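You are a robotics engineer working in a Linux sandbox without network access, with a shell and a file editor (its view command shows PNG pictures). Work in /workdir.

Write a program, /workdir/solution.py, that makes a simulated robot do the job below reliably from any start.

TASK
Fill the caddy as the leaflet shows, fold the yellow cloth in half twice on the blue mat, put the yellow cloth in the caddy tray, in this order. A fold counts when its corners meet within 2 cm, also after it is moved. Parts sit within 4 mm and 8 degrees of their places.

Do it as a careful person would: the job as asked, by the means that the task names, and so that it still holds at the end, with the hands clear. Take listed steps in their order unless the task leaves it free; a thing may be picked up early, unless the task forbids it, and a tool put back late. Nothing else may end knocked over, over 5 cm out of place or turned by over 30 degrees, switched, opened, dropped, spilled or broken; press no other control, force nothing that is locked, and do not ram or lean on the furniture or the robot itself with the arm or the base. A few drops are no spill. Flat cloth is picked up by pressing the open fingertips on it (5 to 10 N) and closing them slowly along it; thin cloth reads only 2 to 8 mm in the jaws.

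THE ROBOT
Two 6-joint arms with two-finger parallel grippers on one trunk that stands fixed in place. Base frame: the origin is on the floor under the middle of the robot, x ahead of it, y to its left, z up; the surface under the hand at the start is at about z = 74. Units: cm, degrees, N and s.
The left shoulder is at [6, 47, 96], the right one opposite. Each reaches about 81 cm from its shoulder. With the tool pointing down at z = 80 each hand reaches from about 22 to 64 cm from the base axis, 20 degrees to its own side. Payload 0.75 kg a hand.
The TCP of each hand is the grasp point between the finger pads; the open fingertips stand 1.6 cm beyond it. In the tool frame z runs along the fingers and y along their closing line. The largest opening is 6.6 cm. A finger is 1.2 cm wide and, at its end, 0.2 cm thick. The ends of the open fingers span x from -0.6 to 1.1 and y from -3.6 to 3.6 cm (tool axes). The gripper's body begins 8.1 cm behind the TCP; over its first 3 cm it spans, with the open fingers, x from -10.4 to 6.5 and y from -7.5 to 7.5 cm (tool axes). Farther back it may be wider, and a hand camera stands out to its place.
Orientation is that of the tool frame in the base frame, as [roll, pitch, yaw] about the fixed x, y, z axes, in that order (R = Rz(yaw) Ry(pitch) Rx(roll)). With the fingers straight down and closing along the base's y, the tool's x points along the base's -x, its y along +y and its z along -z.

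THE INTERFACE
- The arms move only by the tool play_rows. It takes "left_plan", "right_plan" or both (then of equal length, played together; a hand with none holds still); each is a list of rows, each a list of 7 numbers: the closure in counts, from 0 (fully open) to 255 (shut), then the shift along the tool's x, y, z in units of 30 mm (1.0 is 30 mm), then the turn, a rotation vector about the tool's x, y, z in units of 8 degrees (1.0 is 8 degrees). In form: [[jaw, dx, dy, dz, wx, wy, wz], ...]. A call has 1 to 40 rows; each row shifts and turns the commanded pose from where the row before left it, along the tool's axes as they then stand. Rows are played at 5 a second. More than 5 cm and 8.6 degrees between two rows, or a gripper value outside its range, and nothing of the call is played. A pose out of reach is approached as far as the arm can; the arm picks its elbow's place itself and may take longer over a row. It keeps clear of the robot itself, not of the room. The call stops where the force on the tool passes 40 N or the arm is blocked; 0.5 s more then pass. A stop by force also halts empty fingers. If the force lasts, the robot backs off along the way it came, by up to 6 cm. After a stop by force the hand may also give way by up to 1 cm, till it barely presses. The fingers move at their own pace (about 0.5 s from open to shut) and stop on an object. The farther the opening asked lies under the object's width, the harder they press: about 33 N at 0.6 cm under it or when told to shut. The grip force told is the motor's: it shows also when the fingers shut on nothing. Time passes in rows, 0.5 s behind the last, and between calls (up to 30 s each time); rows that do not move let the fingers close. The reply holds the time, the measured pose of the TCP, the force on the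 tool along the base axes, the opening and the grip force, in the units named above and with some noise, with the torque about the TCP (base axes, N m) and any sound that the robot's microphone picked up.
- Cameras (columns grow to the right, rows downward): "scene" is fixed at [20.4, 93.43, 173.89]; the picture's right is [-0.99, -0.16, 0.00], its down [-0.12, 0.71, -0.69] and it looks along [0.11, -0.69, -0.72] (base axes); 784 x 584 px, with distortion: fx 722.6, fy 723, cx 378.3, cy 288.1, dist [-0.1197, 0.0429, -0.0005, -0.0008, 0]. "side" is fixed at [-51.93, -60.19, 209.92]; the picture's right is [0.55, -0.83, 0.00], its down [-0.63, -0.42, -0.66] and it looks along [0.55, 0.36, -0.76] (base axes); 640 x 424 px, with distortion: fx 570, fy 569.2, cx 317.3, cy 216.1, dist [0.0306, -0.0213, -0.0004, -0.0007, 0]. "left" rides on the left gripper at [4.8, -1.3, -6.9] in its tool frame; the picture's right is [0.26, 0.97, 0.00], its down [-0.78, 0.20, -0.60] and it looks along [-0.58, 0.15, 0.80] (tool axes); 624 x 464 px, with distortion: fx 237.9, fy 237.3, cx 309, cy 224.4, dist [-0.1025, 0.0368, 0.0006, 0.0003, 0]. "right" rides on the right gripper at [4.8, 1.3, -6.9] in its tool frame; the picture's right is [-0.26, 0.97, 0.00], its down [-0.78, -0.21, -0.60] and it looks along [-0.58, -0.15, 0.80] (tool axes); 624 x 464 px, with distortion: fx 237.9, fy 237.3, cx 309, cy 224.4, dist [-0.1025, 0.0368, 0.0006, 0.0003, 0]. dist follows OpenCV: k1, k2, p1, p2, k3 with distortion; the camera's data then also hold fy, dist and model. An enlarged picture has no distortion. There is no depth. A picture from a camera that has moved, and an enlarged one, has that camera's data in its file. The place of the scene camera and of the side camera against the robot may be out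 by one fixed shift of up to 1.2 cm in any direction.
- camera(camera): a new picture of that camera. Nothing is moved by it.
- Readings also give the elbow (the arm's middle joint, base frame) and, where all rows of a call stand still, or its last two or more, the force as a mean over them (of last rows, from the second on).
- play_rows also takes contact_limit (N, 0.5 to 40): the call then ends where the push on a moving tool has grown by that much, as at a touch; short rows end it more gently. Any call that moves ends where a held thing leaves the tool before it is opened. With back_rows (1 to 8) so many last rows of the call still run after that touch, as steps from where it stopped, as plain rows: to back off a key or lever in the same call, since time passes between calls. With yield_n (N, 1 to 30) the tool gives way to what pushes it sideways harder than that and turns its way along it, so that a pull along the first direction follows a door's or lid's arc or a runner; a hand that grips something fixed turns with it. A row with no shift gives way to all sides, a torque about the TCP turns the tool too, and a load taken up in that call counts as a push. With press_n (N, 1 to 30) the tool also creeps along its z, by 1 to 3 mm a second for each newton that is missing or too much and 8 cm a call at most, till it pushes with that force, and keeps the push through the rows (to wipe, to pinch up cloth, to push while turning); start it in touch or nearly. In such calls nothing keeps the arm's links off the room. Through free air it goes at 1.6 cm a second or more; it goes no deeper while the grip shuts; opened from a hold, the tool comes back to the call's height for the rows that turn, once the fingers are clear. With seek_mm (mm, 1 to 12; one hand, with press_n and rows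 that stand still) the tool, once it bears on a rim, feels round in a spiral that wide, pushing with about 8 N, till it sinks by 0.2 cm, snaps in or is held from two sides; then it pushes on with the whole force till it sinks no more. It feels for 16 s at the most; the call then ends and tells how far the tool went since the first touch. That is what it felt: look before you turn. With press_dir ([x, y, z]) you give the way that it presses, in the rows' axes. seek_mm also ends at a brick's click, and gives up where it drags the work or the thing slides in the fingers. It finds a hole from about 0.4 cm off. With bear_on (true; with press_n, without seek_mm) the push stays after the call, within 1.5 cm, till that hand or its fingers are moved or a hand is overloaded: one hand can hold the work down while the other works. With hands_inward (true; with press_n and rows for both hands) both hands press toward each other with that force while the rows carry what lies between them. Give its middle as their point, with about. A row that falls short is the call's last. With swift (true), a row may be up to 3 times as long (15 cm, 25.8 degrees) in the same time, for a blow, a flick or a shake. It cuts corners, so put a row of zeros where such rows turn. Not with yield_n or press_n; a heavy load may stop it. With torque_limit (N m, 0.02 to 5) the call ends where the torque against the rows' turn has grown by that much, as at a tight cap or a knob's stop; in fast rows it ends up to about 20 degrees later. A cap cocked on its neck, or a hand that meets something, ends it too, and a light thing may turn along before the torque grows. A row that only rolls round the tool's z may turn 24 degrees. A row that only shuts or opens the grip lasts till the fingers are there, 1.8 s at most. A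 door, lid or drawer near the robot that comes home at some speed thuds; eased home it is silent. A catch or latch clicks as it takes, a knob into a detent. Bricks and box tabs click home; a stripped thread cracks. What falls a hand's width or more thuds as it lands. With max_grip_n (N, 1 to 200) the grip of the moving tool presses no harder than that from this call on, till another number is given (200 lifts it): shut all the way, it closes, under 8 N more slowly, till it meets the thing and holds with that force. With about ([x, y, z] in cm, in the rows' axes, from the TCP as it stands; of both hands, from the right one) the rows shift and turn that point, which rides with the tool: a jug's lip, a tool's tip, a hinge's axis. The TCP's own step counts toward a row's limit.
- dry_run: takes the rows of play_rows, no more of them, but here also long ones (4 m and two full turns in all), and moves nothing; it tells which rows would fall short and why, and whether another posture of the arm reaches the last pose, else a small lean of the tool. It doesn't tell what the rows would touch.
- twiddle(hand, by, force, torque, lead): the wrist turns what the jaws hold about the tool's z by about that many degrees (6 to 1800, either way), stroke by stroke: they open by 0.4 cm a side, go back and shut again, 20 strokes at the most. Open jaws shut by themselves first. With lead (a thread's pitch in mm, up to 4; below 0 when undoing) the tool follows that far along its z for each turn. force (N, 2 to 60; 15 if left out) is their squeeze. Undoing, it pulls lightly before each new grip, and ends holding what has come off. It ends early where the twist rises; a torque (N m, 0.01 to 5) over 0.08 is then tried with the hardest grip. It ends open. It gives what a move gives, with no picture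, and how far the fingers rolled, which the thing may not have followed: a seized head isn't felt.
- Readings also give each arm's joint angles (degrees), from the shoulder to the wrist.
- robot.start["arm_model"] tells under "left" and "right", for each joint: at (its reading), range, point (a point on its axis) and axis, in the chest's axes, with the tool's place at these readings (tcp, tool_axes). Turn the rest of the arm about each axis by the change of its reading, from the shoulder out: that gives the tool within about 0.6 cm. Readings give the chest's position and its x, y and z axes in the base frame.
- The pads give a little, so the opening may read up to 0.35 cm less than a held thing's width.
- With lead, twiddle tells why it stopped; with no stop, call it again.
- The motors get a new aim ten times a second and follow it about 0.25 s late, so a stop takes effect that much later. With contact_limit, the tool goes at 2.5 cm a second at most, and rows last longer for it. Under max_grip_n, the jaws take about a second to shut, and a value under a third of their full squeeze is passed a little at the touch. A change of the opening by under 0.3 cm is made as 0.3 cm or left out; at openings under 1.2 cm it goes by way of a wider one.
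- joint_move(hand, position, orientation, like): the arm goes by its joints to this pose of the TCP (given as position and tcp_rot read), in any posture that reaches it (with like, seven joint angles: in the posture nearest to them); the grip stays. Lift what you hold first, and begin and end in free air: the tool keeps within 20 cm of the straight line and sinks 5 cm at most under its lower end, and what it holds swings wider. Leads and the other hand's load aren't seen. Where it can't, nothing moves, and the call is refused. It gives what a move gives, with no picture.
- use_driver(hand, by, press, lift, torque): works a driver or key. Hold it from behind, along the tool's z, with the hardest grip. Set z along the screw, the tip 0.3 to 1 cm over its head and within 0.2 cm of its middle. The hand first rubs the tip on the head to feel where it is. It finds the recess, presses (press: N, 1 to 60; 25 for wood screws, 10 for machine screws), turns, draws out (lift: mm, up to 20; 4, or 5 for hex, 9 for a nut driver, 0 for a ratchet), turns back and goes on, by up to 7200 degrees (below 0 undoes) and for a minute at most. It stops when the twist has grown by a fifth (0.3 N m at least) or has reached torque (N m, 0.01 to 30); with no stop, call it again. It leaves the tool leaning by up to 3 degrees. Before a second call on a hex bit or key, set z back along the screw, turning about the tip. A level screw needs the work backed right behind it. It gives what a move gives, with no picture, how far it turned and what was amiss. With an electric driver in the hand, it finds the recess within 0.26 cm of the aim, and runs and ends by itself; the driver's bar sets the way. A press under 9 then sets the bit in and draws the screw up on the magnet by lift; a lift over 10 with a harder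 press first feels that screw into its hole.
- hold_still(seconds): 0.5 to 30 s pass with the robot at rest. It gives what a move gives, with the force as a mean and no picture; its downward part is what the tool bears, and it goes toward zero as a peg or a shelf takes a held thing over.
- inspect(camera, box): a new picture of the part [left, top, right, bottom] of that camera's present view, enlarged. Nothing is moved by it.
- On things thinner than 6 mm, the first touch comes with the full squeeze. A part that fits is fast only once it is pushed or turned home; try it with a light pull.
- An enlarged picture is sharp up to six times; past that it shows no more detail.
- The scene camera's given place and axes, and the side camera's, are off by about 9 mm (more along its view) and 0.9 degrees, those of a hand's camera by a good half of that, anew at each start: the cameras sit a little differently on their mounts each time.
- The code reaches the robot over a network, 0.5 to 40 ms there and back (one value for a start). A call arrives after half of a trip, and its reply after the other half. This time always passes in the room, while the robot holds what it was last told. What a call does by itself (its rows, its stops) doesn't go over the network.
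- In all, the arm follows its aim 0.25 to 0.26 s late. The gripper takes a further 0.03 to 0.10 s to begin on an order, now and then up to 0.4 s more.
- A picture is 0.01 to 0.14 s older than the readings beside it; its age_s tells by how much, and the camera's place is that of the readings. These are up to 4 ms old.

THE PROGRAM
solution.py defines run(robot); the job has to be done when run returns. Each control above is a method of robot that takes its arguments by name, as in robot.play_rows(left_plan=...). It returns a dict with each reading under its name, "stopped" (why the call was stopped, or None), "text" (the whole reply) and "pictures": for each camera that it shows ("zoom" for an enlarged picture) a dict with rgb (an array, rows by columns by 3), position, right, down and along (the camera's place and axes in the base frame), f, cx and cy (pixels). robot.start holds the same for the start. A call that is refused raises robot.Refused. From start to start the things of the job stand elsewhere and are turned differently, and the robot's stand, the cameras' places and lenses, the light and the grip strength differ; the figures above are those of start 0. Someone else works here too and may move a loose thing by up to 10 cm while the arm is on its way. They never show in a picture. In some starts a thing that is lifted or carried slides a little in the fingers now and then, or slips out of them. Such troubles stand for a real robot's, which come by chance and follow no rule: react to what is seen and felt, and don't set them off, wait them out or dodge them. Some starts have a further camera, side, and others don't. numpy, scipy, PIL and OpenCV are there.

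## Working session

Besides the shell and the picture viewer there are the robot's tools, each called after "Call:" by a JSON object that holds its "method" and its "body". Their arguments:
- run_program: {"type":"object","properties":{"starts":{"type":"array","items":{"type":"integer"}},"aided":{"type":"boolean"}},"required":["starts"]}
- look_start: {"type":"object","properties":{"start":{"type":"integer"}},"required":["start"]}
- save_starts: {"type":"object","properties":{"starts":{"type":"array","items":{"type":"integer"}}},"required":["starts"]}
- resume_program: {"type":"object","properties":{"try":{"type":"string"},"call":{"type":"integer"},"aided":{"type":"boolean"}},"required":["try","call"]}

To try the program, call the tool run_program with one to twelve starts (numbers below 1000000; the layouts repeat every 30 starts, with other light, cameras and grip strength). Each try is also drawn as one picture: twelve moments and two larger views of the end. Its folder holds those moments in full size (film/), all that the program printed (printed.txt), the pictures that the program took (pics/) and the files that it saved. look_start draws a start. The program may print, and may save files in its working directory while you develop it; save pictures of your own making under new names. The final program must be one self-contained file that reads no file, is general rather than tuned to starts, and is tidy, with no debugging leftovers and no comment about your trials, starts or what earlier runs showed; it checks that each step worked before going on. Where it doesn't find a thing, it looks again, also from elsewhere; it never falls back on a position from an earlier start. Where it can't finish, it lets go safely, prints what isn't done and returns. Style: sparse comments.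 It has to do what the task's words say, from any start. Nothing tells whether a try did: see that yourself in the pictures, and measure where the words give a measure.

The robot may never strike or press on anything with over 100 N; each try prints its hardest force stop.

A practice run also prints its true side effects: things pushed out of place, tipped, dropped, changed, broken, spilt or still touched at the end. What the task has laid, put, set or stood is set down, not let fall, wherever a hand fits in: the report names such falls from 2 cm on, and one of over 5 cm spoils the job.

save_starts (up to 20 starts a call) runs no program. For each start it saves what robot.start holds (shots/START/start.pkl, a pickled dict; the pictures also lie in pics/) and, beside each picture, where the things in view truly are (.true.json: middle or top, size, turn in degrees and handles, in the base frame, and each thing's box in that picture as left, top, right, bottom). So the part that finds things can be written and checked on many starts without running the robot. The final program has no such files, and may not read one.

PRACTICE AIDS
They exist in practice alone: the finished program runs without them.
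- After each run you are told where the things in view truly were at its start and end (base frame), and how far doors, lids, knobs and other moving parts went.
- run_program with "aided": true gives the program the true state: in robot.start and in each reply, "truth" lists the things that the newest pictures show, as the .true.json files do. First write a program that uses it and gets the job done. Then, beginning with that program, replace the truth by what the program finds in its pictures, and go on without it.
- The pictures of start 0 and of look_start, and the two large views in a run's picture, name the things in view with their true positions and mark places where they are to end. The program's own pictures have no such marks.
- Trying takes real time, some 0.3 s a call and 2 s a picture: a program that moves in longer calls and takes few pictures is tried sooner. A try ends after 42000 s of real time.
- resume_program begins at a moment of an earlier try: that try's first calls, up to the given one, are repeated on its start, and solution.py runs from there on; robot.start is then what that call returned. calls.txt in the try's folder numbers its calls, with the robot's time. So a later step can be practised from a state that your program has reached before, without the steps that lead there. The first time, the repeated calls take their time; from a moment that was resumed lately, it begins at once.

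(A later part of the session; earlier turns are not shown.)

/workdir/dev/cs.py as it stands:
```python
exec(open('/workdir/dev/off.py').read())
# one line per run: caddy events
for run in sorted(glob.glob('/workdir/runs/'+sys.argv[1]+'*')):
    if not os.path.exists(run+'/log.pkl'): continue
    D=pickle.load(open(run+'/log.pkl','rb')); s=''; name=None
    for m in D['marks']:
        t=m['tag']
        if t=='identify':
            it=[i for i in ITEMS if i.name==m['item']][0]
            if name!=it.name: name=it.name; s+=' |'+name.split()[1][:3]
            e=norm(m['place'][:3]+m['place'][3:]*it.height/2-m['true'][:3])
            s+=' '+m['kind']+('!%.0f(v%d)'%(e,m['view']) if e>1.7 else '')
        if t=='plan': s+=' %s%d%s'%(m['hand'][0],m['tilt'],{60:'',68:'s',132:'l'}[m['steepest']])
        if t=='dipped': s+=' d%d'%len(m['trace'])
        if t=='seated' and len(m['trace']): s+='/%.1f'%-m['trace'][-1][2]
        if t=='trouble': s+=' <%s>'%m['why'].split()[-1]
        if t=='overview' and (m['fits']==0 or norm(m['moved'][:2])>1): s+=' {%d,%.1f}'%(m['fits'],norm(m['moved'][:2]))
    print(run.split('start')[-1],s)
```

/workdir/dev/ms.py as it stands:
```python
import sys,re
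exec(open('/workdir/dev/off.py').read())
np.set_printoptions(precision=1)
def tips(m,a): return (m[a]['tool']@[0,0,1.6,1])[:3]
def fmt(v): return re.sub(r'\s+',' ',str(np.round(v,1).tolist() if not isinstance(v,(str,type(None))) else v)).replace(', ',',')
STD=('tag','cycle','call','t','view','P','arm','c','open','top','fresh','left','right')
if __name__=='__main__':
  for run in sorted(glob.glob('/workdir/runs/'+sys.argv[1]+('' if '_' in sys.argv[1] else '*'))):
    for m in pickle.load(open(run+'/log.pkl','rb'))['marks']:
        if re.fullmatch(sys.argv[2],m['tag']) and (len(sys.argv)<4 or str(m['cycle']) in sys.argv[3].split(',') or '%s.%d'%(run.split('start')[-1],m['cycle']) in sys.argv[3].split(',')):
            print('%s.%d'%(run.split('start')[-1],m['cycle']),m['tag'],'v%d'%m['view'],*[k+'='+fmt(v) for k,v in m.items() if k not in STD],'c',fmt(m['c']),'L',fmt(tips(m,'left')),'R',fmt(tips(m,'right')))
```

Call:
{"method": "run_program", "body": {"starts": [30,31,32,33,36,37,40,41,43,44,45,47], "aided": true}}

```text
start 30: the program ran to its end; ended at 2091 s after 1318 calls; force stops 1, the hardest at 40 N; side effects: none; picture: runs/057_start30/film.png
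truly, at the start (base frame, cm): air duster middle [32.5, -5.3, 79.9], turned -26.0 degrees; putty pot middle [27.5, -19.3, 76.8], turned 145.0 degrees; screen spray middle [33.4, -12.1, 79.3], turned 169.0 degrees; swab tube middle [28.5, -10.8, 78.0], turned -97.0 degrees; keyboard brush middle [26.7, -27.7, 77.8], turned -112.0 degrees; yellow cloth middle [53.8, 16.8, 76.0], its own corners [[41.8, 19.5, 75.6], [45.9, 15.8, 74.3], [55.4, 5.0, 74.3], [58.7, 21.7, 77.6]], 29% lying open; blue mat top [50.5, 17.5, 74.2], turned -100.0 degrees; caddy tray top [46.5, -17.3, 74.4], turned -100.0 degrees; caddy middle [49.5, -17.8, 75.5], turned -100.0 degrees; leaflet middle [77.9, -18.1, 87.3], turned -106.0 degrees
truly, at the end (base frame, cm): air duster middle [60.4, -12.3, 80.3], turned -85.0 degrees; putty pot middle [59.4, -17.7, 77.2], turned 155.0 degrees; screen spray middle [58.5, -22.4, 79.7], turned -129.0 degrees; swab tube middle [57.7, -26.6, 78.4], turned -74.0 degrees; keyboard brush middle [56.9, -30.3, 78.2], turned -92.0 degrees; yellow cloth middle [40.3, 3.9, 75.0], its own corners [[35.4, 1.2, 74.3], [27.3, 7.9, 74.3], [27.6, 4.8, 74.3], [38.1, -1.1, 74.3]], 34% lying open; blue mat top [50.5, 17.5, 74.2], turned -100.0 degrees; caddy tray top [45.6, -18.3, 74.4], turned -101.0 degrees; caddy middle [48.5, -18.9, 75.5], turned -101.0 degrees; fan carton middle [50.7, 51.4, 75.2], turned -93.0 degrees
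truly, parts that move: white spares box right side turns from 90 (shut) to 0 (open) degrees: 0 at the start, 0 to 0 on the way, 0 at the end; white spares box right front ear turns from 90 (shut) to 0 (open) degrees: -0 at the start, -0 to -0 on the way, -0 at the end; white spares box right lid wing turns from 90 (shut) to 0 (open) degrees: 0 at the start, 0 to 0 on the way, 0 at the end; white spares box right back ear turns from 90 (shut) to 0 (open) degrees: 0 at the start, 0 to 0 on the way, 0 at the end; white spares box inner wall turns from 90 (shut) to 0 (open) degrees: 0 at the start, 0 to 0 on the way, 0 at the end; white spares box wall top turns from 90 (shut) to 0 (open) degrees: -0 at the start, -0 to -0 on the way, -0 at the end; white spares box front wall turns from 90 (shut) to 0 (open) degrees: -0 at the start, -0 to -0 on the way, -0 at the end
t 2091.0 5175

start 31: the program ran to its end; ended at 2301 s after 1477 calls; force stops 0; side effects: none; picture: runs/057_start31/film.png
truly, at the start (base frame, cm): air duster middle [43.4, -20.6, 79.9], turned -82.0 degrees; putty pot middle [45.1, -33.1, 76.8], turned -88.0 degrees; screen spray middle [52.8, -33.4, 79.3], turned 40.0 degrees; swab tube middle [39.1, -12.0, 78.0], turned -59.0 degrees; keyboard brush middle [43.0, -28.3, 77.8], turned 9.0 degrees; yellow cloth middle [47.4, 23.9, 76.2], its own corners [[37.0, 26.2, 75.0], [43.4, 20.9, 74.3], [56.2, 17.1, 74.4], [48.8, 34.7, 74.3]], 23% lying open; blue mat top [48.1, 17.8, 74.2], turned -76.0 degrees; caddy tray top [58.6, -15.7, 74.4], turned -76.0 degrees; caddy middle [61.5, -14.9, 75.5], turned -76.0 degrees
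truly, at the end (base frame, cm): air duster middle [66.9, -4.2, 80.3], turned -76.0 degrees; putty pot middle [67.9, -9.5, 77.2], turned -112.0 degrees; screen spray middle [68.8, -14.2, 79.7], turned 27.0 degrees; swab tube middle [55.6, -22.4, 75.7], turned 29.0 degrees; keyboard brush middle [43.0, -28.3, 77.8], turned 9.0 degrees; yellow cloth middle [47.8, 11.4, 74.6], its own corners [[49.5, 26.5, 75.0], [31.9, 18.0, 74.3], [40.3, -6.1, 75.6], [60.1, 2.5, 75.3]], 77% lying open; blue mat top [48.1, 17.8, 74.2], turned -76.0 degrees; caddy tray top [55.4, -15.0, 74.4], turned -80.0 degrees; paste carton middle [46.0, 52.3, 75.1], turned 8.0 degrees; leaflet middle [83.4, 9.1, 87.3], turned -77.0 degrees; fan carton middle [34.5, 48.9, 75.2], turned -69.0 degrees; white spares box right back ear middle [46.5, 60.9, 74.1], turned to 0.0 degrees (shut 90.0, open 0.0); white spares box right lid wing middle [55.4, 64.2, 74.1], turned to 0.0 degrees (shut 90.0, open 0.0); white spares box right side middle [37.3, 58.5, 74.1], turned to 0.0 degrees (shut 90.0, open 0.0); caddy middle [58.3, -14.4, 75.5], turned -80.0 degrees; white spares box right front ear middle [27.8, 56.2, 74.1], turned to -0.0 degrees (shut 90.0, open 0.0)
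truly, parts that move: white spares box right front ear turns from 90 (shut) to 0 (open) degrees: -0 at the start, -0 to -0 on the way, -0 at the end; white spares box right side turns from 90 (shut) to 0 (open) degrees: 0 at the start, 0 to 0 on the way, 0 at the end; white spares box right lid wing turns from 90 (shut) to 0 (open) degrees: 0 at the start, 0 to 0 on the way, 0 at the end; white spares box right back ear turns from 90 (shut) to 0 (open) degrees: 0 at the start, 0 to 0 on the way, 0 at the end; white spares box inner wall turns from 90 (shut) to 0 (open) degrees: 0 at the start, 0 to 0 on the way, 0 at the end; white spares box back wall turns from 90 (shut) to 0 (open) degrees: -0 at the start, -0 to -0 on the way, -0 at the end; white spares box front wall turns from 90 (shut) to 0 (open) degrees: -0 at the start, -0 to -0 on the way, -0 at the end; white spares box wall top turns from 90 (shut) to 0 (open) degrees: -0 at the start, -0 to -0 on the way, -0 at the end
Traceback (most recent call last):
  File "solution.py", line 1862, in run
    try: Filling(table).fill()
         ~~~~~~~~~~~~~~~~~~~^^
  File "solution.py", line 1130, in fill
    raise Trouble(f"the {item.name} is not in its well")
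<run_path>.Trouble: the swab tube is not in its well

t 2300.7 5186

start 32: the program ran to its end; ended at 2182 s after 1348 calls; force stops 2, the hardest at 40 N; side effects: none; picture: runs/057_start32/film.png
truly, at the start (base frame, cm): air duster middle [24.9, -6.6, 79.9], turned -151.0 degrees; putty pot middle [33.7, -29.9, 76.8], turned 14.0 degrees; screen spray middle [24.2, -28.8, 79.3], turned -54.0 degrees; swab tube middle [25.6, -13.4, 78.0], turned -177.0 degrees; keyboard brush middle [22.2, -20.0, 77.8], turned 65.0 degrees; yellow cloth middle [39.4, 22.4, 76.4], its own corners [[30.4, 20.7, 75.2], [36.0, 21.0, 74.3], [47.5, 15.2, 74.3], [33.4, 29.0, 74.3]], 21% lying open; blue mat top [41.6, 21.3, 74.2], turned -94.0 degrees; caddy tray top [40.9, -13.8, 74.4], turned -94.0 degrees; caddy middle [43.9, -14.0, 75.5], turned -94.0 degrees
truly, at the end (base frame, cm): air duster middle [54.7, -7.3, 80.3], turned 159.0 degrees; putty pot middle [54.2, -12.8, 77.2], turned 48.0 degrees; screen spray middle [53.9, -17.5, 79.7], turned -32.0 degrees; swab tube middle [53.4, -21.8, 78.4], turned -149.0 degrees; keyboard brush middle [39.8, -25.2, 75.5], turned -95.0 degrees; yellow cloth middle [40.8, 7.1, 75.2], its own corners [[50.0, 23.5, 75.7], [33.7, 0.8, 75.1], [37.6, 7.6, 74.7], [27.4, 11.3, 75.1]], 47% lying open; blue mat top [41.6, 21.3, 74.2], turned -94.0 degrees; caddy tray top [40.5, -14.8, 74.4], turned -95.0 degrees; caddy middle [43.5, -15.0, 75.5], turned -95.0 degrees; fan carton middle [38.7, 55.1, 75.2], turned -87.0 degrees; white spares box right front ear middle [34.7, 64.2, 74.1], turned to -0.0 degrees (shut 90.0, open 0.0); paste carton middle [50.7, 54.7, 75.1], turned -10.0 degrees; white spares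 box right side middle [44.5, 63.4, 74.1], turned to 0.0 degrees (shut 90.0, open 0.0); white spares box inner wall middle [31.0, 76.8, 74.1], turned to 0.0 degrees (shut 90.0, open 0.0); white spares box wall top middle [33.4, 76.6, 74.1], turned to -0.0 degrees (shut 90.0, open 0.0); white spares box right back ear middle [54.0, 62.7, 74.1], turned to 0.0 degrees (shut 90.0, open 0.0)
truly, parts that move: white spares box right front ear turns from 90 (shut) to 0 (open) degrees: -0 at the start, -0 to -0 on the way, -0 at the end; white spares box right side turns from 90 (shut) to 0 (open) degrees: 0 at the start, 0 to 0 on the way, 0 at the end; white spares box right lid wing turns from 90 (shut) to 0 (open) degrees: 0 at the start, 0 to 0 on the way, 0 at the end; white spares box right back ear turns from 90 (shut) to 0 (open) degrees: 0 at the start, 0 to 0 on the way, 0 at the end; white spares box inner wall turns from 90 (shut) to 0 (open) degrees: 0 at the start, 0 to 0 on the way, 0 at the end; white spares box wall top turns from 90 (shut) to 0 (open) degrees: -0 at the start, -0 to -0 on the way, -0 at the end; white spares box front wall turns from 90 (shut) to 0 (open) degrees: -0 at the start, -0 to -0 on the way, -0 at the end
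Traceback (most recent call last):
  File "solution.py", line 1862, in run
    try: Filling(table).fill()
         ~~~~~~~~~~~~~~~~~~~^^
  File "solution.py", line 1130, in fill
    raise Trouble(f"the {item.name} is not in its well")
<run_path>.Trouble: the keyboard brush is not in its well

t 2181.6 5010

start 33: the program ran to its end; ended at 2022 s after 1312 calls; force stops 0; side effects: none; picture: runs/057_start33/film.png
truly, at the start (base frame, cm): air duster middle [35.4, -9.6, 79.9], turned -48.0 degrees; putty pot middle [40.9, -32.1, 76.8], turned 31.0 degrees; screen spray middle [34.1, -31.0, 79.3], turned 139.0 degrees; swab tube middle [34.9, -16.8, 78.0], turned 86.0 degrees; keyboard brush middle [39.1, -23.8, 77.8], turned 15.0 degrees; yellow cloth middle [51.5, 12.3, 76.4], its own corners [[41.8, 14.9, 74.8], [46.1, 10.9, 74.3], [57.7, 3.2, 74.4], [49.9, 22.2, 74.3]], 22% lying open; blue mat top [48.1, 19.7, 74.2], turned -87.0 degrees; caddy tray top [52.1, -15.1, 74.4], turned -87.0 degrees; caddy middle [55.1, -14.9, 75.5], turned -87.0 degrees
truly, at the end (base frame, cm): air duster middle [64.2, -6.6, 80.3], turned 14.0 degrees; putty pot middle [64.4, -12.1, 77.2], turned 27.0 degrees; screen spray middle [64.8, -16.9, 79.7], turned -166.0 degrees; swab tube middle [64.9, -21.2, 78.4], turned 103.0 degrees; keyboard brush middle [65.3, -24.9, 78.2], turned 79.0 degrees; yellow cloth middle [42.0, 18.0, 75.3], its own corners [[42.1, 2.8, 74.4], [39.2, 30.2, 74.8], [41.2, 14.4, 76.3], [45.3, 16.8, 74.4]], 34% lying open; blue mat top [48.1, 19.7, 74.2], turned -87.0 degrees; caddy tray top [51.3, -16.0, 74.4], turned -87.0 degrees; caddy middle [54.3, -15.9, 75.5], turned -87.0 degrees; fan carton middle [40.6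, 52.8, 75.2], turned -80.0 degrees; paste carton middle [52.5, 54.0, 75.1], turned -3.0 degrees
truly, parts that move: white spares box right front ear turns from 90 (shut) to 0 (open) degrees: -0 at the start, -0 to -0 on the way, -0 at the end; white spares box right side turns from 90 (shut) to 0 (open) degrees: 0 at the start, 0 to 0 on the way, 0 at the end; white spares box right back ear turns from 90 (shut) to 0 (open) degrees: 0 at the start, 0 to 0 on the way, 0 at the end; white spares box right lid wing turns from 90 (shut) to 0 (open) degrees: 0 at the start, 0 to 0 on the way, 0 at the end; white spares box inner wall turns from 90 (shut) to 0 (open) degrees: 0 at the start, 0 to 0 on the way, 0 at the end; white spares box wall top turns from 90 (shut) to 0 (open) degrees: -0 at the start, -0 to -0 on the way, -0 at the end; white spares box front wall turns from 90 (shut) to 0 (open) degrees: -0 at the start, -0 to -0 on the way, -0 at the end; white spares box back wall turns from 90 (shut) to 0 (open) degrees: -0 at the start, -0 to -0 on the way, -0 at the end
t 2022.3 4934

start 36: the program ran to its end; ended at 1851 s after 1139 calls; force stops 8, the hardest at 46 N; side effects: none; picture: runs/057_start36/film.png
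truly, at the start (base frame, cm): air duster middle [31.4, 1.4, 79.9], turned -31.0 degrees; putty pot middle [34.0, -15.3, 76.8], turned -171.0 degrees; screen spray middle [36.0, -21.6, 79.3], turned 27.0 degrees; swab tube middle [30.2, -9.0, 78.0], turned -1.0 degrees; keyboard brush middle [35.0, -4.8, 77.8], turned 59.0 degrees; yellow cloth middle [45.2, 31.4, 76.4], its own corners [[35.2, 30.7, 75.1], [40.5, 28.3, 74.3], [52.5, 22.4, 74.3], [43.4, 40.6, 74.3]], 22% lying open; blue mat top [39.3, 29.8, 74.2], turned -76.0 degrees; caddy tray top [50.0, -3.6, 74.4], turned -76.0 degrees; caddy middle [52.9, -2.9, 75.5], turned -76.0 degrees
truly, at the end (base frame, cm): air duster middle [61.2, 10.3, 80.3], turned -7.0 degrees; putty pot middle [62.5, 5.1, 77.2], turned -85.0 degrees; screen spray middle [64.4, -3.4, 78.6], turned 157.0 degrees; swab tube middle [30.2, -9.0, 78.1], turned -1.0 degrees; keyboard brush middle [35.0, -4.8, 77.9], turned 59.0 degrees; yellow cloth middle [41.9, 24.6, 74.5], its own corners [[27.5, 37.3, 74.9], [43.7, 39.3, 74.5], [44.9, 11.2, 74.8], [31.7, 8.3, 74.7]], 73% lying open; blue mat top [39.3, 29.8, 74.2], turned -76.0 degrees; caddy tray top [50.3, -1.4, 74.4], turned -76.0 degrees; paste carton middle [37.2, 64.3, 75.1], turned 8.0 degrees; fan carton middle [25.7, 60.9, 75.2], turned -69.0 degrees; white spares box right back ear middle [37.7, 72.9, 74.1], turned to 0.0 degrees (shut 90.0, open 0.0); leaflet middle [80.7, 15.6, 87.3], turned -73.0 degrees; white spares box right lid wing middle [46.6, 76.2, 74.1], turned to 0.0 degrees (shut 90.0, open 0.0); white spares box right side middle [28.5, 70.5, 74.1], turned to 0.0 degrees (shut 90.0, open 0.0); caddy middle [53.2, -0.6, 75.5], turned -76.0 degrees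; white spares box right front ear middle [19.0, 68.1, 74.1], turned to -0.0 degrees (shut 90.0, open 0.0)
truly, parts that move: white spares box right front ear turns from 90 (shut) to 0 (open) degrees: -0 at the start, -0 to -0 on the way, -0 at the end; white spares box right side turns from 90 (shut) to 0 (open) degrees: 0 at the start, 0 to 0 on the way, 0 at the end; white spares box right lid wing turns from 90 (shut) to 0 (open) degrees: 0 at the start, 0 to 0 on the way, 0 at the end; white spares box right back ear turns from 90 (shut) to 0 (open) degrees: 0 at the start, 0 to 0 on the way, 0 at the end; white spares box wall top turns from 90 (shut) to 0 (open) degrees: -0 at the start, -0 to -0 on the way, -0 at the end; white spares box inner wall turns from 90 (shut) to 0 (open) degrees: 0 at the start, 0 to 0 on the way, 0 at the end; white spares box front wall turns from 90 (shut) to 0 (open) degrees: -0 at the start, -0 to -0 on the way, -0 at the end; white spares box back wall turns from 90 (shut) to 0 (open) degrees: -0 at the start, -0 to -0 on the way, -0 at the end
n run
    try: Filling(table).fill()
         ~~~~~~~~~~~~~~~~~~~^^
  File "solution.py", line 1128, in fill
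    self.fetch(item)
    ~~~~~~~~~~^^^^^^
  File "solution.py", line 1084, in fetch
    raise Trouble(f"the {item.name} is out of reach")
<run_path>.Trouble: the screen spray is out of reach

t 1851.2 4606

start 37: the program ran to its end; ended at 2520 s after 1610 calls; force stops 0; side effects: none; picture: runs/057_start37/film.png
truly, at the start (base frame, cm): air duster middle [34.0, -14.0, 79.9], turned -58.0 degrees; putty pot middle [36.6, -29.4, 76.8], turned -135.0 degrees; screen spray middle [39.1, -37.9, 79.3], turned 152.0 degrees; swab tube middle [52.3, -32.7, 78.0], turned -28.0 degrees; keyboard brush middle [37.3, -21.6, 77.8], turned -156.0 degrees; yellow cloth middle [47.0, 25.1, 76.0], its own corners [[37.2, 23.8, 75.2], [43.2, 21.0, 74.3], [56.1, 19.1, 74.3], [46.5, 38.0, 74.4]], 23% lying open; blue mat top [42.7, 18.0, 74.2], turned -77.0 degrees; caddy tray top [52.8, -15.6, 74.4], turned -77.0 degrees; caddy middle [55.7, -14.9, 75.5], turned -77.0 degrees
truly, at the end (base frame, cm): air duster middle [62.9, -6.4, 80.3], turned -65.0 degrees; putty pot middle [64.0, -11.8, 77.2], turned -75.0 degrees; screen spray middle [64.8, -16.6, 79.7], turned -141.0 degrees; swab tube middle [65.6, -20.7, 78.4], turned 45.0 degrees; keyboard brush middle [66.4, -24.5, 78.2], turned -103.0 degrees; yellow cloth middle [45.6, 15.7, 74.5], its own corners [[58.9, 3.7, 76.8], [36.6, -0.7, 75.0], [28.9, 27.2, 74.7], [49.8, 30.6, 74.6]], 84% lying open; blue mat top [42.7, 18.0, 74.2], turned -77.0 degrees; caddy tray top [51.3, -17.5, 74.4], turned -79.0 degrees; leaflet middle [80.4, 21.8, 87.3], turned -81.0 degrees; paste carton middle [41.1, 52.5, 75.1], turned 7.0 degrees; fan carton middle [29.5, 49.3, 75.2], turned -70.0 degrees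; caddy middle [54.3, -16.9, 75.5], turned -79.0 degrees; white spares box right back ear middle [41.7, 61.1, 74.1], turned to 0.0 degrees (shut 90.0, open 0.0); white spares box right lid wing middle [50.6, 64.3, 74.1], turned to 0.0 degrees (shut 90.0, open 0.0); white spares box right side middle [32.5, 58.9, 74.1], turned to 0.0 degrees (shut 90.0, open 0.0)
truly, parts that move: white spares box right front ear turns from 90 (shut) to 0 (open) degrees: -0 at the start, -0 to -0 on the way, -0 at the end; white spares box right side turns from 90 (shut) to 0 (open) degrees: 0 at the start, 0 to 0 on the way, 0 at the end; white spares box right lid wing turns from 90 (shut) to 0 (open) degrees: 0 at the start, 0 to 0 on the way, 0 at the end; white spares box right back ear turns from 90 (shut) to 0 (open) degrees: 0 at the start, 0 to 0 on the way, 0 at the end; white spares box front wall turns from 90 (shut) to 0 (open) degrees: -0 at the start, -0 to -0 on the way, -0 at the end; white spares box wall top turns from 90 (shut) to 0 (open) degrees: -0 at the start, -0 to -0 on the way, -0 at the end; white spares box inner wall turns from 90 (shut) to 0 (open) degrees: 0 at the start, 0 to 0 on the way, 0 at the end; white spares box back wall turns from 90 (shut) to 0 (open) degrees: -0 at the start, -0 to -0 on the way, -0 at the end
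t 2520.2 6065

start 40: the program ran to its end; ended at 634 s after 433 calls; force stops 0; side effects: none; picture: runs/057_start40/film.png
truly, at the start (base frame, cm): air duster middle [32.0, -1.0, 79.9], turned 91.0 degrees; putty pot middle [30.3, -7.3, 76.8], turned 85.0 degrees; screen spray middle [40.0, -17.0, 79.3], turned 101.0 degrees; swab tube middle [28.5, 12.6, 78.0], turned -93.0 degrees; keyboard brush middle [30.7, -14.5, 77.8], turned -66.0 degrees; yellow cloth middle [52.1, 38.7, 76.1], its own corners [[42.6, 37.7, 75.1], [47.2, 35.4, 74.3], [62.0, 35.4, 74.4], [53.4, 51.5, 74.3]], 23% lying open; blue mat top [48.2, 34.4, 74.2], turned -94.0 degrees; caddy tray top [47.9, -0.7, 74.4], turned -94.0 degrees; caddy middle [50.9, -0.9, 75.5], turned -94.0 degrees
truly, at the end (base frame, cm): air duster middle [60.4, 5.9, 80.3], turned 114.0 degrees; putty pot middle [59.7, 0.5, 77.2], turned -176.0 degrees; screen spray middle [59.4, -4.3, 79.7], turned 126.0 degrees; swab tube middle [59.0, -8.6, 78.4], turned -108.0 degrees; keyboard brush middle [58.5, -12.4, 78.2], turned -46.0 degrees; yellow cloth middle [47.6, 26.5, 75.2], its own corners [[36.8, 12.8, 74.1], [52.3, 13.7, 74.5], [58.1, 38.1, 74.3], [38.2, 42.0, 74.7]], 61% lying open; blue mat top [48.2, 34.4, 74.2], turned -94.0 degrees; caddy tray top [46.1, -1.6, 74.4], turned -95.0 degrees; fan carton middle [44.8, 68.2, 75.2], turned -87.0 degrees; paste carton middle [56.8, 67.9, 75.1], turned -10.0 degrees; white spares box right front ear middle [40.7, 77.1, 74.1], turned to -0.0 degrees (shut 90.0, open 0.0); white spares box right side middle [50.5, 76.5, 74.1], turned to 0.0 degrees (shut 90.0, open 0.0); blue staff t-shirt middle [43.3, -61.2, 76.4], its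 own corners (two of the hem, then the upper outer ends) [[41.4, -38.2, 74.2], [48.4, -56.0, 74.1], [50.3, -76.3, 74.1], [51.0, -46.0, 74.8]], the middle of its top edge [51.7, -75.4, 74.2], 25% lying open; caddy middle [49.1, -1.8, 75.5], turned -95.0 degrees; white spares box right back ear middle [60.0, 75.9, 74.1], turned to 0.0 degrees (shut 90.0, open 0.0)
truly, parts that move: white spares box right front ear turns from 90 (shut) to 0 (open) degrees: -0 at the start, -0 to -0 on the way, -0 at the end; white spares box right side turns from 90 (shut) to 0 (open) degrees: 0 at the start, 0 to 0 on the way, 0 at the end; white spares box right lid wing turns from 90 (shut) to 0 (open) degrees: 0 at the start, 0 to 0 on the way, 0 at the end; white spares box right back ear turns from 90 (shut) to 0 (open) degrees: 0 at the start, 0 to 0 on the way, 0 at the end; white spares box inner wall turns from 90 (shut) to 0 (open) degrees: 0 at the start, 0 to 0 on the way, 0 at the end; white spares box wall top turns from 90 (shut) to 0 (open) degrees: -0 at the start, -0 to -0 on the way, -0 at the end; white spares box front wall turns from 90 (shut) to 0 (open) degrees: -0 at the start, -0 to -0 on the way, -0 at the end
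t 633.4 871

start 41: the program ran to its end; ended at 1903 s after 1170 calls; force stops 0; side effects: none; picture: runs/057_start41/film.png
truly, at the start (base frame, cm): air duster middle [38.8, -24.4, 79.9], turned 76.0 degrees; putty pot middle [39.4, -8.6, 76.8], turned -136.0 degrees; screen spray middle [41.1, -0.7, 79.3], turned -78.0 degrees; swab tube middle [35.9, 2.3, 78.0], turned -124.0 degrees; keyboard brush middle [37.3, -17.9, 77.8], turned -148.0 degrees; yellow cloth middle [63.8, 25.9, 75.9], its own corners [[53.4, 27.2, 74.7], [58.4, 25.2, 74.4], [64.2, 15.4, 74.3], [68.6, 38.9, 74.4]], 29% lying open; blue mat top [56.0, 25.0, 74.2], turned -95.0 degrees; caddy tray top [54.7, -10.0, 74.4], turned -95.0 degrees; caddy middle [57.7, -10.3, 75.5], turned -95.0 degrees
truly, at the end (base frame, cm): air duster middle [65.1, -5.3, 80.3], turned 45.0 degrees; putty pot middle [64.5, -10.6, 77.2], turned -85.0 degrees; screen spray middle [63.8, -15.4, 79.7], turned -142.0 degrees; swab tube middle [63.5, -19.8, 78.4], turned -127.0 degrees; keyboard brush middle [63.0, -23.5, 78.2], turned -69.0 degrees; yellow cloth middle [53.4, 22.4, 74.9], its own corners [[65.4, 33.0, 74.9], [60.2, 11.1, 76.7], [44.0, 11.3, 75.4], [46.4, 37.4, 74.7]], 67% lying open; blue mat top [56.0, 25.0, 74.2], turned -95.0 degrees; caddy tray top [50.7, -12.4, 74.4], turned -96.0 degrees; paste carton middle [65.6, 58.2, 75.1], turned -11.0 degrees; fan carton middle [53.6, 58.9, 75.2], turned -88.0 degrees; white spares box right back ear middle [69.0, 66.2, 74.1], turned to 0.0 degrees (shut 90.0, open 0.0); white spares box right side middle [59.6, 67.0, 74.1], turned to 0.0 degrees (shut 90.0, open 0.0); caddy middle [53.7, -12.7, 75.5], turned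 -96.0 degrees; white spares box right lid wing middle [78.5, 66.2, 74.1], turned to 0.0 degrees (shut 90.0, open 0.0); white spares box right front ear middle [49.8, 68.0, 74.1], turned to -0.0 degrees (shut 90.0, open 0.0); leaflet middle [91.6, 5.7, 87.3], turned -91.0 degrees
truly, parts that move: white spares box right front ear turns from 90 (shut) to 0 (open) degrees: -0 at the start, -0 to -0 on the way, -0 at the end; white spares box right side turns from 90 (shut) to 0 (open) degrees: 0 at the start, 0 to 0 on the way, 0 at the end; white spares box right back ear turns from 90 (shut) to 0 (open) degrees: 0 at the start, 0 to 0 on the way, 0 at the end; white spares box right lid wing turns from 90 (shut) to 0 (open) degrees: 0 at the start, 0 to 0 on the way, 0 at the end; white spares box inner wall turns from 90 (shut) to 0 (open) degrees: 0 at the start, 0 to 0 on the way, 0 at the end; white spares box wall top turns from 90 (shut) to 0 (open) degrees: -0 at the start, -0 to -0 on the way, -0 at the end; white spares box front wall turns from 90 (shut) to 0 (open) degrees: -0 at the start, -0 to -0 on the way, -0 at the end
t 1902.9 4687

start 43: the program ran to its end; ended at 2216 s after 1471 calls; force stops 0; side effects: none; picture: runs/057_start43/film.png
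truly, at the start (base frame, cm): air duster middle [31.7, -14.7, 79.9], turned -84.0 degrees; putty pot middle [32.6, -31.0, 76.8], turned -88.0 degrees; screen spray middle [40.3, -36.9, 79.3], turned -111.0 degrees; swab tube middle [24.0, -6.7, 78.0], turned 34.0 degrees; keyboard brush middle [33.7, -25.5, 77.8], turned -45.0 degrees; yellow cloth middle [41.1, 19.3, 76.0], its own corners [[30.6, 17.9, 75.0], [35.1, 17.9, 74.3], [48.8, 14.7, 74.3], [41.2, 24.6, 76.3]], 27% lying open; blue mat top [40.6, 14.6, 74.2], turned -80.0 degrees; caddy tray top [48.5, -19.5, 74.4], turned -80.0 degrees; caddy middle [51.4, -19.0, 75.5], turned -80.0 degrees; leaflet middle [75.5, -2.3, 87.3], turned -85.0 degrees
truly, at the end (base frame, cm): air duster middle [60.1, -9.2, 80.3], turned -100.0 degrees; putty pot middle [61.0, -14.7, 77.2], turned -59.0 degrees; screen spray middle [62.0, -19.3, 79.7], turned -60.0 degrees; swab tube middle [62.7, -23.6, 78.4], turned -37.0 degrees; keyboard brush middle [63.5, -27.3, 78.2], turned 8.0 degrees; yellow cloth middle [44.4, -6.1, 75.9], its own corners [[39.5, -10.3, 74.8], [39.5, -4.5, 75.3], [29.6, -0.2, 74.3], [42.1, -11.8, 75.6]], 30% lying open; blue mat top [40.6, 14.6, 74.2], turned -80.0 degrees; caddy tray top [48.5, -20.3, 74.4], turned -79.0 degrees; fan carton middle [29.6, 46.7, 75.2], turned -73.0 degrees; paste carton middle [41.4, 49.2, 75.1], turned 4.0 degrees; white spares box right side middle [33.2, 56.2, 74.1], turned to 0.0 degrees (shut 90.0, open 0.0); white spares box right front ear middle [23.6, 54.5, 74.1], turned to -0.0 degrees (shut 90.0, open 0.0); caddy middle [51.4, -19.8, 75.5], turned -79.0 degrees; white spares box right back ear middle [42.6, 57.8, 74.1], turned to 0.0 degrees (shut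 90.0, open 0.0); white spares box middle [31.2, 68.3, 74.1], turned -80.0 degrees; white spares box front wall middle [21.7, 66.7, 74.1], turned to -0.0 degrees (shut 90.0, open 0.0)
truly, parts that move: white spares box right front ear turns from 90 (shut) to 0 (open) degrees: -0 at the start, -0 to -0 on the way, -0 at the end; white spares box right side turns from 90 (shut) to 0 (open) degrees: 0 at the start, 0 to 0 on the way, 0 at the end; white spares box right lid wing turns from 90 (shut) to 0 (open) degrees: 0 at the start, 0 to 0 on the way, 0 at the end; white spares box right back ear turns from 90 (shut) to 0 (open) degrees: 0 at the start, 0 to 0 on the way, 0 at the end; white spares box front wall turns from 90 (shut) to 0 (open) degrees: -0 at the start, -0 to -0 on the way, -0 at the end; white spares box wall top turns from 90 (shut) to 0 (open) degrees: -0 at the start, -0 to -0 on the way, -0 at the end; white spares box inner wall turns from 90 (shut) to 0 (open) degrees: 0 at the start, 0 to 0 on the way, 0 at the end; white spares box back wall turns from 90 (shut) to 0 (open) degrees: -0 at the start, -0 to -0 on the way, -0 at the end
t 2215.9 5549

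start 44: the program ran to its end; ended at 1971 s after 1279 calls; force stops 0; side effects: none; picture: runs/057_start44/film.png
truly, at the start (base frame, cm): air duster middle [30.4, -9.6, 79.9], turned -81.0 degrees; putty pot middle [26.7, -3.1, 76.8], turned -28.0 degrees; screen spray middle [29.3, -28.3, 79.3], turned -131.0 degrees; swab tube middle [27.0, -22.2, 78.0], turned -55.0 degrees; keyboard brush middle [32.9, -21.9, 77.8], turned 143.0 degrees; yellow cloth middle [37.7, 17.6, 76.0], its own corners [[26.7, 17.3, 74.7], [31.1, 14.4, 74.3], [45.2, 9.0, 74.4], [41.8, 31.8, 74.4]], 32% lying open; blue mat top [38.1, 21.4, 74.2], turned -79.0 degrees; caddy tray top [46.7, -12.5, 74.4], turned -79.0 degrees; caddy middle [49.6, -12.0, 75.5], turned -79.0 degrees
truly, at the end (base frame, cm): air duster middle [57.3, -3.7, 80.3], turned -79.0 degrees; putty pot middle [58.2, -9.1, 77.2], turned -69.0 degrees; screen spray middle [58.9, -13.9, 79.7], turned -138.0 degrees; swab tube middle [59.6, -18.1, 78.4], turned -23.0 degrees; keyboard brush middle [60.1, -21.9, 78.2], turned -148.0 degrees; yellow cloth middle [52.1, 16.7, 74.8], its own corners [[49.2, 30.8, 77.2], [55.2, 5.8, 74.4], [45.6, -0.9, 74.8], [39.2, 26.3, 76.3]], 63% lying open; blue mat top [38.1, 21.4, 74.2], turned -79.0 degrees; caddy tray top [45.4, -14.3, 74.4], turned -81.0 degrees; leaflet middle [75.9, 23.7, 87.3], turned -78.0 degrees; caddy middle [48.3, -13.8, 75.5], turned -81.0 degrees; paste carton middle [38.1, 56.1, 75.1], turned 5.0 degrees; white spares box right lid wing middle [48.2, 67.3, 74.1], turned to 0.0 degrees (shut 90.0, open 0.0); fan carton middle [26.4, 53.3, 75.2], turned -72.0 degrees; white spares box right back ear middle [39.1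, 64.6, 74.1], turned to 0.0 degrees (shut 90.0, open 0.0)
truly, parts that move: white spares box right front ear turns from 90 (shut) to 0 (open) degrees: -0 at the start, -0 to -0 on the way, -0 at the end; white spares box right side turns from 90 (shut) to 0 (open) degrees: 0 at the start, 0 to 0 on the way, 0 at the end; white spares box right lid wing turns from 90 (shut) to 0 (open) degrees: 0 at the start, 0 to 0 on the way, 0 at the end; white spares box right back ear turns from 90 (shut) to 0 (open) degrees: 0 at the start, 0 to 0 on the way, 0 at the end; white spares box front wall turns from 90 (shut) to 0 (open) degrees: -0 at the start, -0 to -0 on the way, -0 at the end
t 1971.2 4759

start 45: the program ran to its end; ended at 1825 s after 1150 calls; force stops 1, the hardest at 40 N; side effects: none; picture: runs/057_start45/film.png
truly, at the start (base frame, cm): air duster middle [27.4, -11.4, 79.9], turned 114.0 degrees; putty pot middle [27.3, -27.3, 76.8], turned 153.0 degrees; screen spray middle [22.8, -4.1, 79.3], turned 54.0 degrees; swab tube middle [30.2, -3.7, 78.0], turned -72.0 degrees; keyboard brush middle [30.9, -16.8, 77.8], turned 174.0 degrees; yellow cloth middle [46.3, 21.8, 76.1], its own corners [[36.4, 28.1, 75.2], [40.5, 21.7, 74.3], [50.5, 10.7, 74.3], [53.1, 32.8, 74.4]], 31% lying open; blue mat top [41.8, 21.2, 74.2], turned -85.0 degrees; caddy tray top [46.7, -13.5, 74.4], turned -85.0 degrees; caddy middle [49.7, -13.2, 75.5], turned -85.0 degrees
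truly, at the end (base frame, cm): air duster middle [58.9, -5.2, 80.3], turned 31.0 degrees; putty pot middle [59.1, -10.6, 77.2], turned 132.0 degrees; screen spray middle [59.5, -15.4, 79.7], turned -65.0 degrees; swab tube middle [59.8, -19.6, 78.4], turned -67.0 degrees; keyboard brush middle [60.0, -23.4, 78.2], turned -148.0 degrees; yellow cloth middle [49.0, 16.1, 74.5], its own corners [[49.3, 31.2, 74.7], [35.4, 25.8, 76.1], [40.2, -0.5, 75.1], [54.1, 4.4, 76.2]], 74% lying open; blue mat top [41.8, 21.2, 74.2], turned -85.0 degrees; caddy tray top [46.0, -14.5, 74.4], turned -87.0 degrees; fan carton middle [33.5, 54.2, 75.2], turned -78.0 degrees; caddy middle [49.0, -14.3, 75.5], turned -87.0 degrees; paste carton middle [45.4, 55.7, 75.1], turned -1.0 degrees; white spares box right front ear middle [28.1, 62.4, 74.1], turned to -0.0 degrees (shut 90.0, open 0.0); white spares box right side middle [37.9, 63.2, 74.1], turned to 0.0 degrees (shut 90.0, open 0.0)
truly, parts that move: white spares box right front ear turns from 90 (shut) to 0 (open) degrees: -0 at the start, -0 to -0 on the way, -0 at the end; white spares box right side turns from 90 (shut) to 0 (open) degrees: 0 at the start, 0 to 0 on the way, 0 at the end; white spares box right lid wing turns from 90 (shut) to 0 (open) degrees: 0 at the start, 0 to 0 on the way, 0 at the end; white spares box right back ear turns from 90 (shut) to 0 (open) degrees: 0 at the start, 0 to 0 on the way, 0 at the end; white spares box back wall turns from 90 (shut) to 0 (open) degrees: -0 at the start, -0 to -0 on the way, -0 at the end; white spares box front wall turns from 90 (shut) to 0 (open) degrees: -0 at the start, -0 to -0 on the way, -0 at the end; white spares box wall top turns from 90 (shut)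 to 0 (open) degrees: -0 at the start, -0 to -0 on the way, -0 at the end; white spares box inner wall turns from 90 (shut) to 0 (open) degrees: 0 at the start, 0 to 0 on the way, 0 at the end
t 1825.1 4394

start 47: the program ran to its end; ended at 2101 s after 1292 calls; force stops 0; side effects: none; picture: runs/057_start47/film.png
truly, at the start (base frame, cm): air duster middle [32.4, -8.8, 79.9], turned -108.0 degrees; putty pot middle [33.6, -28.7, 76.8], turned 134.0 degrees; screen spray middle [41.7, -27.7, 79.3], turned 14.0 degrees; swab tube middle [32.8, -1.0, 78.0], turned -93.0 degrees; keyboard brush middle [29.1, -15.8, 77.8], turned 123.0 degrees; yellow cloth middle [44.3, 20.0, 76.4], its own corners [[36.6, 22.2, 74.5], [38.8, 20.0, 74.5], [46.3, 10.3, 74.6], [44.4, 30.5, 74.4]], 22% lying open; blue mat top [42.6, 24.2, 74.2], turned -82.0 degrees; caddy tray top [49.7, -10.1, 74.4], turned -82.0 degrees; caddy middle [52.7, -9.7, 75.5], turned -82.0 degrees
truly, at the end (base frame, cm): air duster middle [60.9, -1.7, 80.3], turned 155.0 degrees; putty pot middle [61.5, -7.1, 77.2], turned 170.0 degrees; screen spray middle [62.0, -12.0, 79.7], turned 67.0 degrees; swab tube middle [62.3, -16.2, 78.4], turned -86.0 degrees; keyboard brush middle [62.9, -19.9, 78.2], turned 145.0 degrees; yellow cloth middle [41.0, 8.5, 75.5], its own corners [[28.0, 11.3, 75.4], [40.3, 3.0, 75.0], [38.9, -0.1, 74.1], [30.8, 9.5, 75.5]], 30% lying open; caddy tray top [48.4, -11.8, 74.4], turned -84.0 degrees; fan carton middle [32.2, 56.5, 75.2], turned -75.0 degrees; white spares box right front ear middle [26.3, 64.5, 74.1], turned to -0.0 degrees (shut 90.0, open 0.0); paste carton middle [44.0, 58.8, 75.1], turned 2.0 degrees; caddy middle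 [51.4, -11.5, 75.5], turned -84.0 degrees; white spares box right side middle [36.0, 65.9, 74.1], turned to 0.0 degrees (shut 90.0, open 0.0); white spares box right back ear middle [45.4, 67.3, 74.1], turned to 0.0 degrees (shut 90.0, open 0.0); white spares box front wall middle [24.7, 76.7, 74.1], turned to -0.0 degrees (shut 90.0, open 0.0); white spares box wall top middle [22.3, 76.3, 74.1], turned to -0.0 degrees (shut 90.0, open 0.0); white spares box inner wall middle [19.9, 75.9, 74.1], turned to 0.0 degrees (shut 90.0, open 0.0)
truly, parts that move: white spares box right front ear turns from 90 (shut) to 0 (open) degrees: -0 at the start, -0 to -0 on the way, -0 at the end; white spares box right side turns from 90 (shut) to 0 (open) degrees: 0 at the start, 0 to 0 on the way, 0 at the end; white spares box right lid wing turns from 90 (shut) to 0 (open) degrees: 0 at the start, 0 to 0 on the way, 0 at the end; white spares box right back ear turns from 90 (shut) to 0 (open) degrees: 0 at the start, 0 to 0 on the way, 0 at the end; white spares box inner wall turns from 90 (shut) to 0 (open) degrees: 0 at the start, 0 to 0 on the way, 0 at the end; white spares box wall top turns from 90 (shut) to 0 (open) degrees: -0 at the start, -0 to -0 on the way, -0 at the end; white spares box front wall turns from 90 (shut) to 0 (open) degrees: -0 at the start, -0 to -0 on the way, -0 at the end; white spares box back wall turns from 90 (shut) to 0 (open) degrees: -0 at the start, -0 to -0 on the way, -0 at the end
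t 2100.7 5365
```

```bash
cd /workdir; python3 dev/cs.py 057; python3 dev/ms.py 057 'fail' | sed 's/ c \[.*//' | cut -c1-150
```

```text
30  |dus S r20 d4/2.4 W |pot S r12 d3/2.3 W |spr S r4 d4/2.4 W |tub S r0 d3/2.4 W |bru S r12 d2/2.5 S!6(v60) r12 <hand> W
31  {3,1.9} |dus S r52 d1/2.5 W |pot S r56 d2/2.5 W |spr S r36 d3/2.5 W |tub S r48 d8 d9 d9 <well> {3,1.6} L r96l L r52 d8 d7 d9/0.4 <well> L r56 d9 d8 d9 <well> L r52 d8 d8/0.5 d3/0.4 <well> L r52 d9 d9 d8/0.4 <well> L r52 d8 d9 d9 <well> L r52 d9 d9 d9 <well>
32  |dus S r16 d4/2.5 W |pot S r8 d3/2.5 W |spr S r0 <hand> S r0 d6/2.5 W |tub S r0 d6/2.7 W |bru S r12 d4/1.8 {3,1.0} L!2(v64) r48 d6/2.5 L!2(v69) r-108l L!3(v73) r68s <hand> L!4(v77) r68s <hand> L!4(v81) r68s <hand> L!3(v85) r-72l L r68s <hand>
33  |dus S r36 d9 d5/2.5 W |pot S r28 d3/2.6 W |spr S r24 d4/2.3 W |tub S r16 d9 d9 d9 <well> S r16 d2/2.4 W |bru S!12(v63) r20 <hand> S r20 d5/2.5 W
36  |dus S l24 d5/2.3 W |pot S r0s S r56 d8 d6/2.4 W |spr S r48 d4/2.8 {3,1.8} ?!87(v49) L l44s S r56 d1/2.5 {1,40.3} L!4(v61)
37  |dus S r40 d3/1.8 W |pot S r36 d6/2.6 W |spr S r32 d6/2.3 W |tub S r32 d4/1.9 W |bru S r28 d9 d9 d9 <well> S r28 d4/2.5 W
40  |dus S l28 d2/2.6 W |pot S l60 d4/2.2 W |spr S r32 d7/2.4 W |tub S r24 d6/2.5 W |bru S r16 d9 d9 d9 <well> S r16 d2/2.5 W
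41  {3,2.5} |dus S r48 d8/2.6 W |pot S r40 d3/2.4 W |spr S r28 d4/2.6 W |tub S r20 d4/2.6 W |bru S!8(v56) r16 <was> S r16 d5/2.5 W
43  |dus S r20 d5/2.5 W |pot S r16 d3/2.5 W |spr S r12 d4/2.7 W |tub S r12 d9 d9 d5/2.3 W |bru S r16 d9 d9 d9 <well> S r16 d2/2.4 W
44  |dus S r32 d4/2.5 W |pot S r24 d4/2.5 W |spr S r16 d2/2.6 W |tub S r16 d6/2.3 W |bru S r20 d7 d9 d9 <well> S r20 d4/2.5 W
45  |dus S r24 d3/2.5 W |pot S r16 d1/2.6 W |spr S r12 d2/2.4 W |tub S r12 d4/2.6 W |bru S r12 d7 d8 d9 <well> S r12 d1/2.4 W
47  |dus S r44 d7/2.7 W |pot S r36 <hand> S r36 d3/2.5 W |spr S r28 d3/2.5 W |tub S r24 d4/2.4 W |bru S r20 d8/2.5 W
30.1 fail v93 why=a move was stopped
30.3 fail v274 why=the second fold is not even
30.5 fail v362 why=the hanging cloth's lowest corner was not seen
31.1 fail v142 why=the left hand does not get hold of the cloth
31.2 fail v173 why=a move was stopped
31.3 fail v190 why=the hanging cloth's lowest corner was not seen
31.4 fail v270 why=the cloth is not in view
31.5 fail v286 why=the cloth's corner is not where it was
31.6 fail v308 why=the lower half of the cloth does not lie flat
31.7 fail v389 why=the lower half of the cloth does not lie flat
32.1 fail v144 why=the lower half of the cloth does not lie flat
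32.2 fail v164 why=the lower half of the cloth does not lie flat
32.3 fail v184 why=the lower half of the cloth does not lie flat
32.4 fail v203 why=the lower half of the cloth does not lie flat
32.6 fail v327 why=the lower half of the cloth does not lie flat
32.7 fail v359 why=the second fold is not even
33.1 fail v156 why=the lower half of the cloth does not lie flat
33.2 fail v190 why=the second fold is not even
33.3 fail v206 why=the hanging cloth's lowest corner was not seen
33.4 fail v223 why=the hanging cloth's lowest corner was not seen
33.5 fail v276 why=the right hand does not get hold of the cloth
33.6 fail v296 why=the lower half of the cloth does not lie flat
33.7 fail v339 why=the cloth does not hang open
33.8 fail v354 why=the hanging cloth's lowest corner was not seen
33.9 fail v415 why=the pinch missed the strip's lower layer
36.1 fail v84 why=no corner trails behind
36.2 fail v216 why=the cloth is not in view
36.3 fail v258 why=the cloth does not hang open
36.4 fail v317 why=the lower half of the cloth does not lie flat
36.5 fail v340 why=the lower half of the cloth does not lie flat
36.6 fail v361 why=the lower half of the cloth does not lie flat
37.1 fail v111 why=the cloth's corner is not where it was
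37.3 fail v168 why=the hanging cloth's lowest corner was not seen
37.4 fail v215 why=the lower half of the cloth does not lie flat
37.7 fail v406 why=the second fold is not even
37.8 fail v519 why=the lower half of the cloth does not lie flat
40.1 fail v101 why=the right hand does not reach the cloth
40.2 fail v108 why=the right hand does not reach the cloth
40.3 fail v115 why=the right hand does not reach the cloth
40.4 fail v122 why=the right hand does not reach the cloth
40.5 fail v129 why=the right hand does not reach the cloth
41.2 fail v310 why=the cloth does not lie open
41.3 fail v331 why=the lower half of the cloth does not lie flat
41.4 fail v351 why=the lower half of the cloth does not lie flat
41.5 fail v371 why=the lower half of the cloth does not lie flat
43.1 fail v146 why=the second fold is not even
43.2 fail v312 why=the second fold is not even
44.3 fail v255 why=the first fold is not even
44.4 fail v331 why=the second fold is not even
44.5 fail v410 why=the lower half of the cloth does not lie flat
45.3 fail v263 why=the lower half of the cloth does not lie flat
45.5 fail v351 why=the lower half of the cloth does not lie flat
45.6 fail v357 why=the right hand does not reach the cloth
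45.7 fail v363 why=the right hand does not reach the cloth
45.8 fail v369 why=the right hand does not reach the cloth
45.9 fail v375 why=the right hand does not reach the cloth
47.1 fail v110 why=the lower half of the cloth does not lie flat
```

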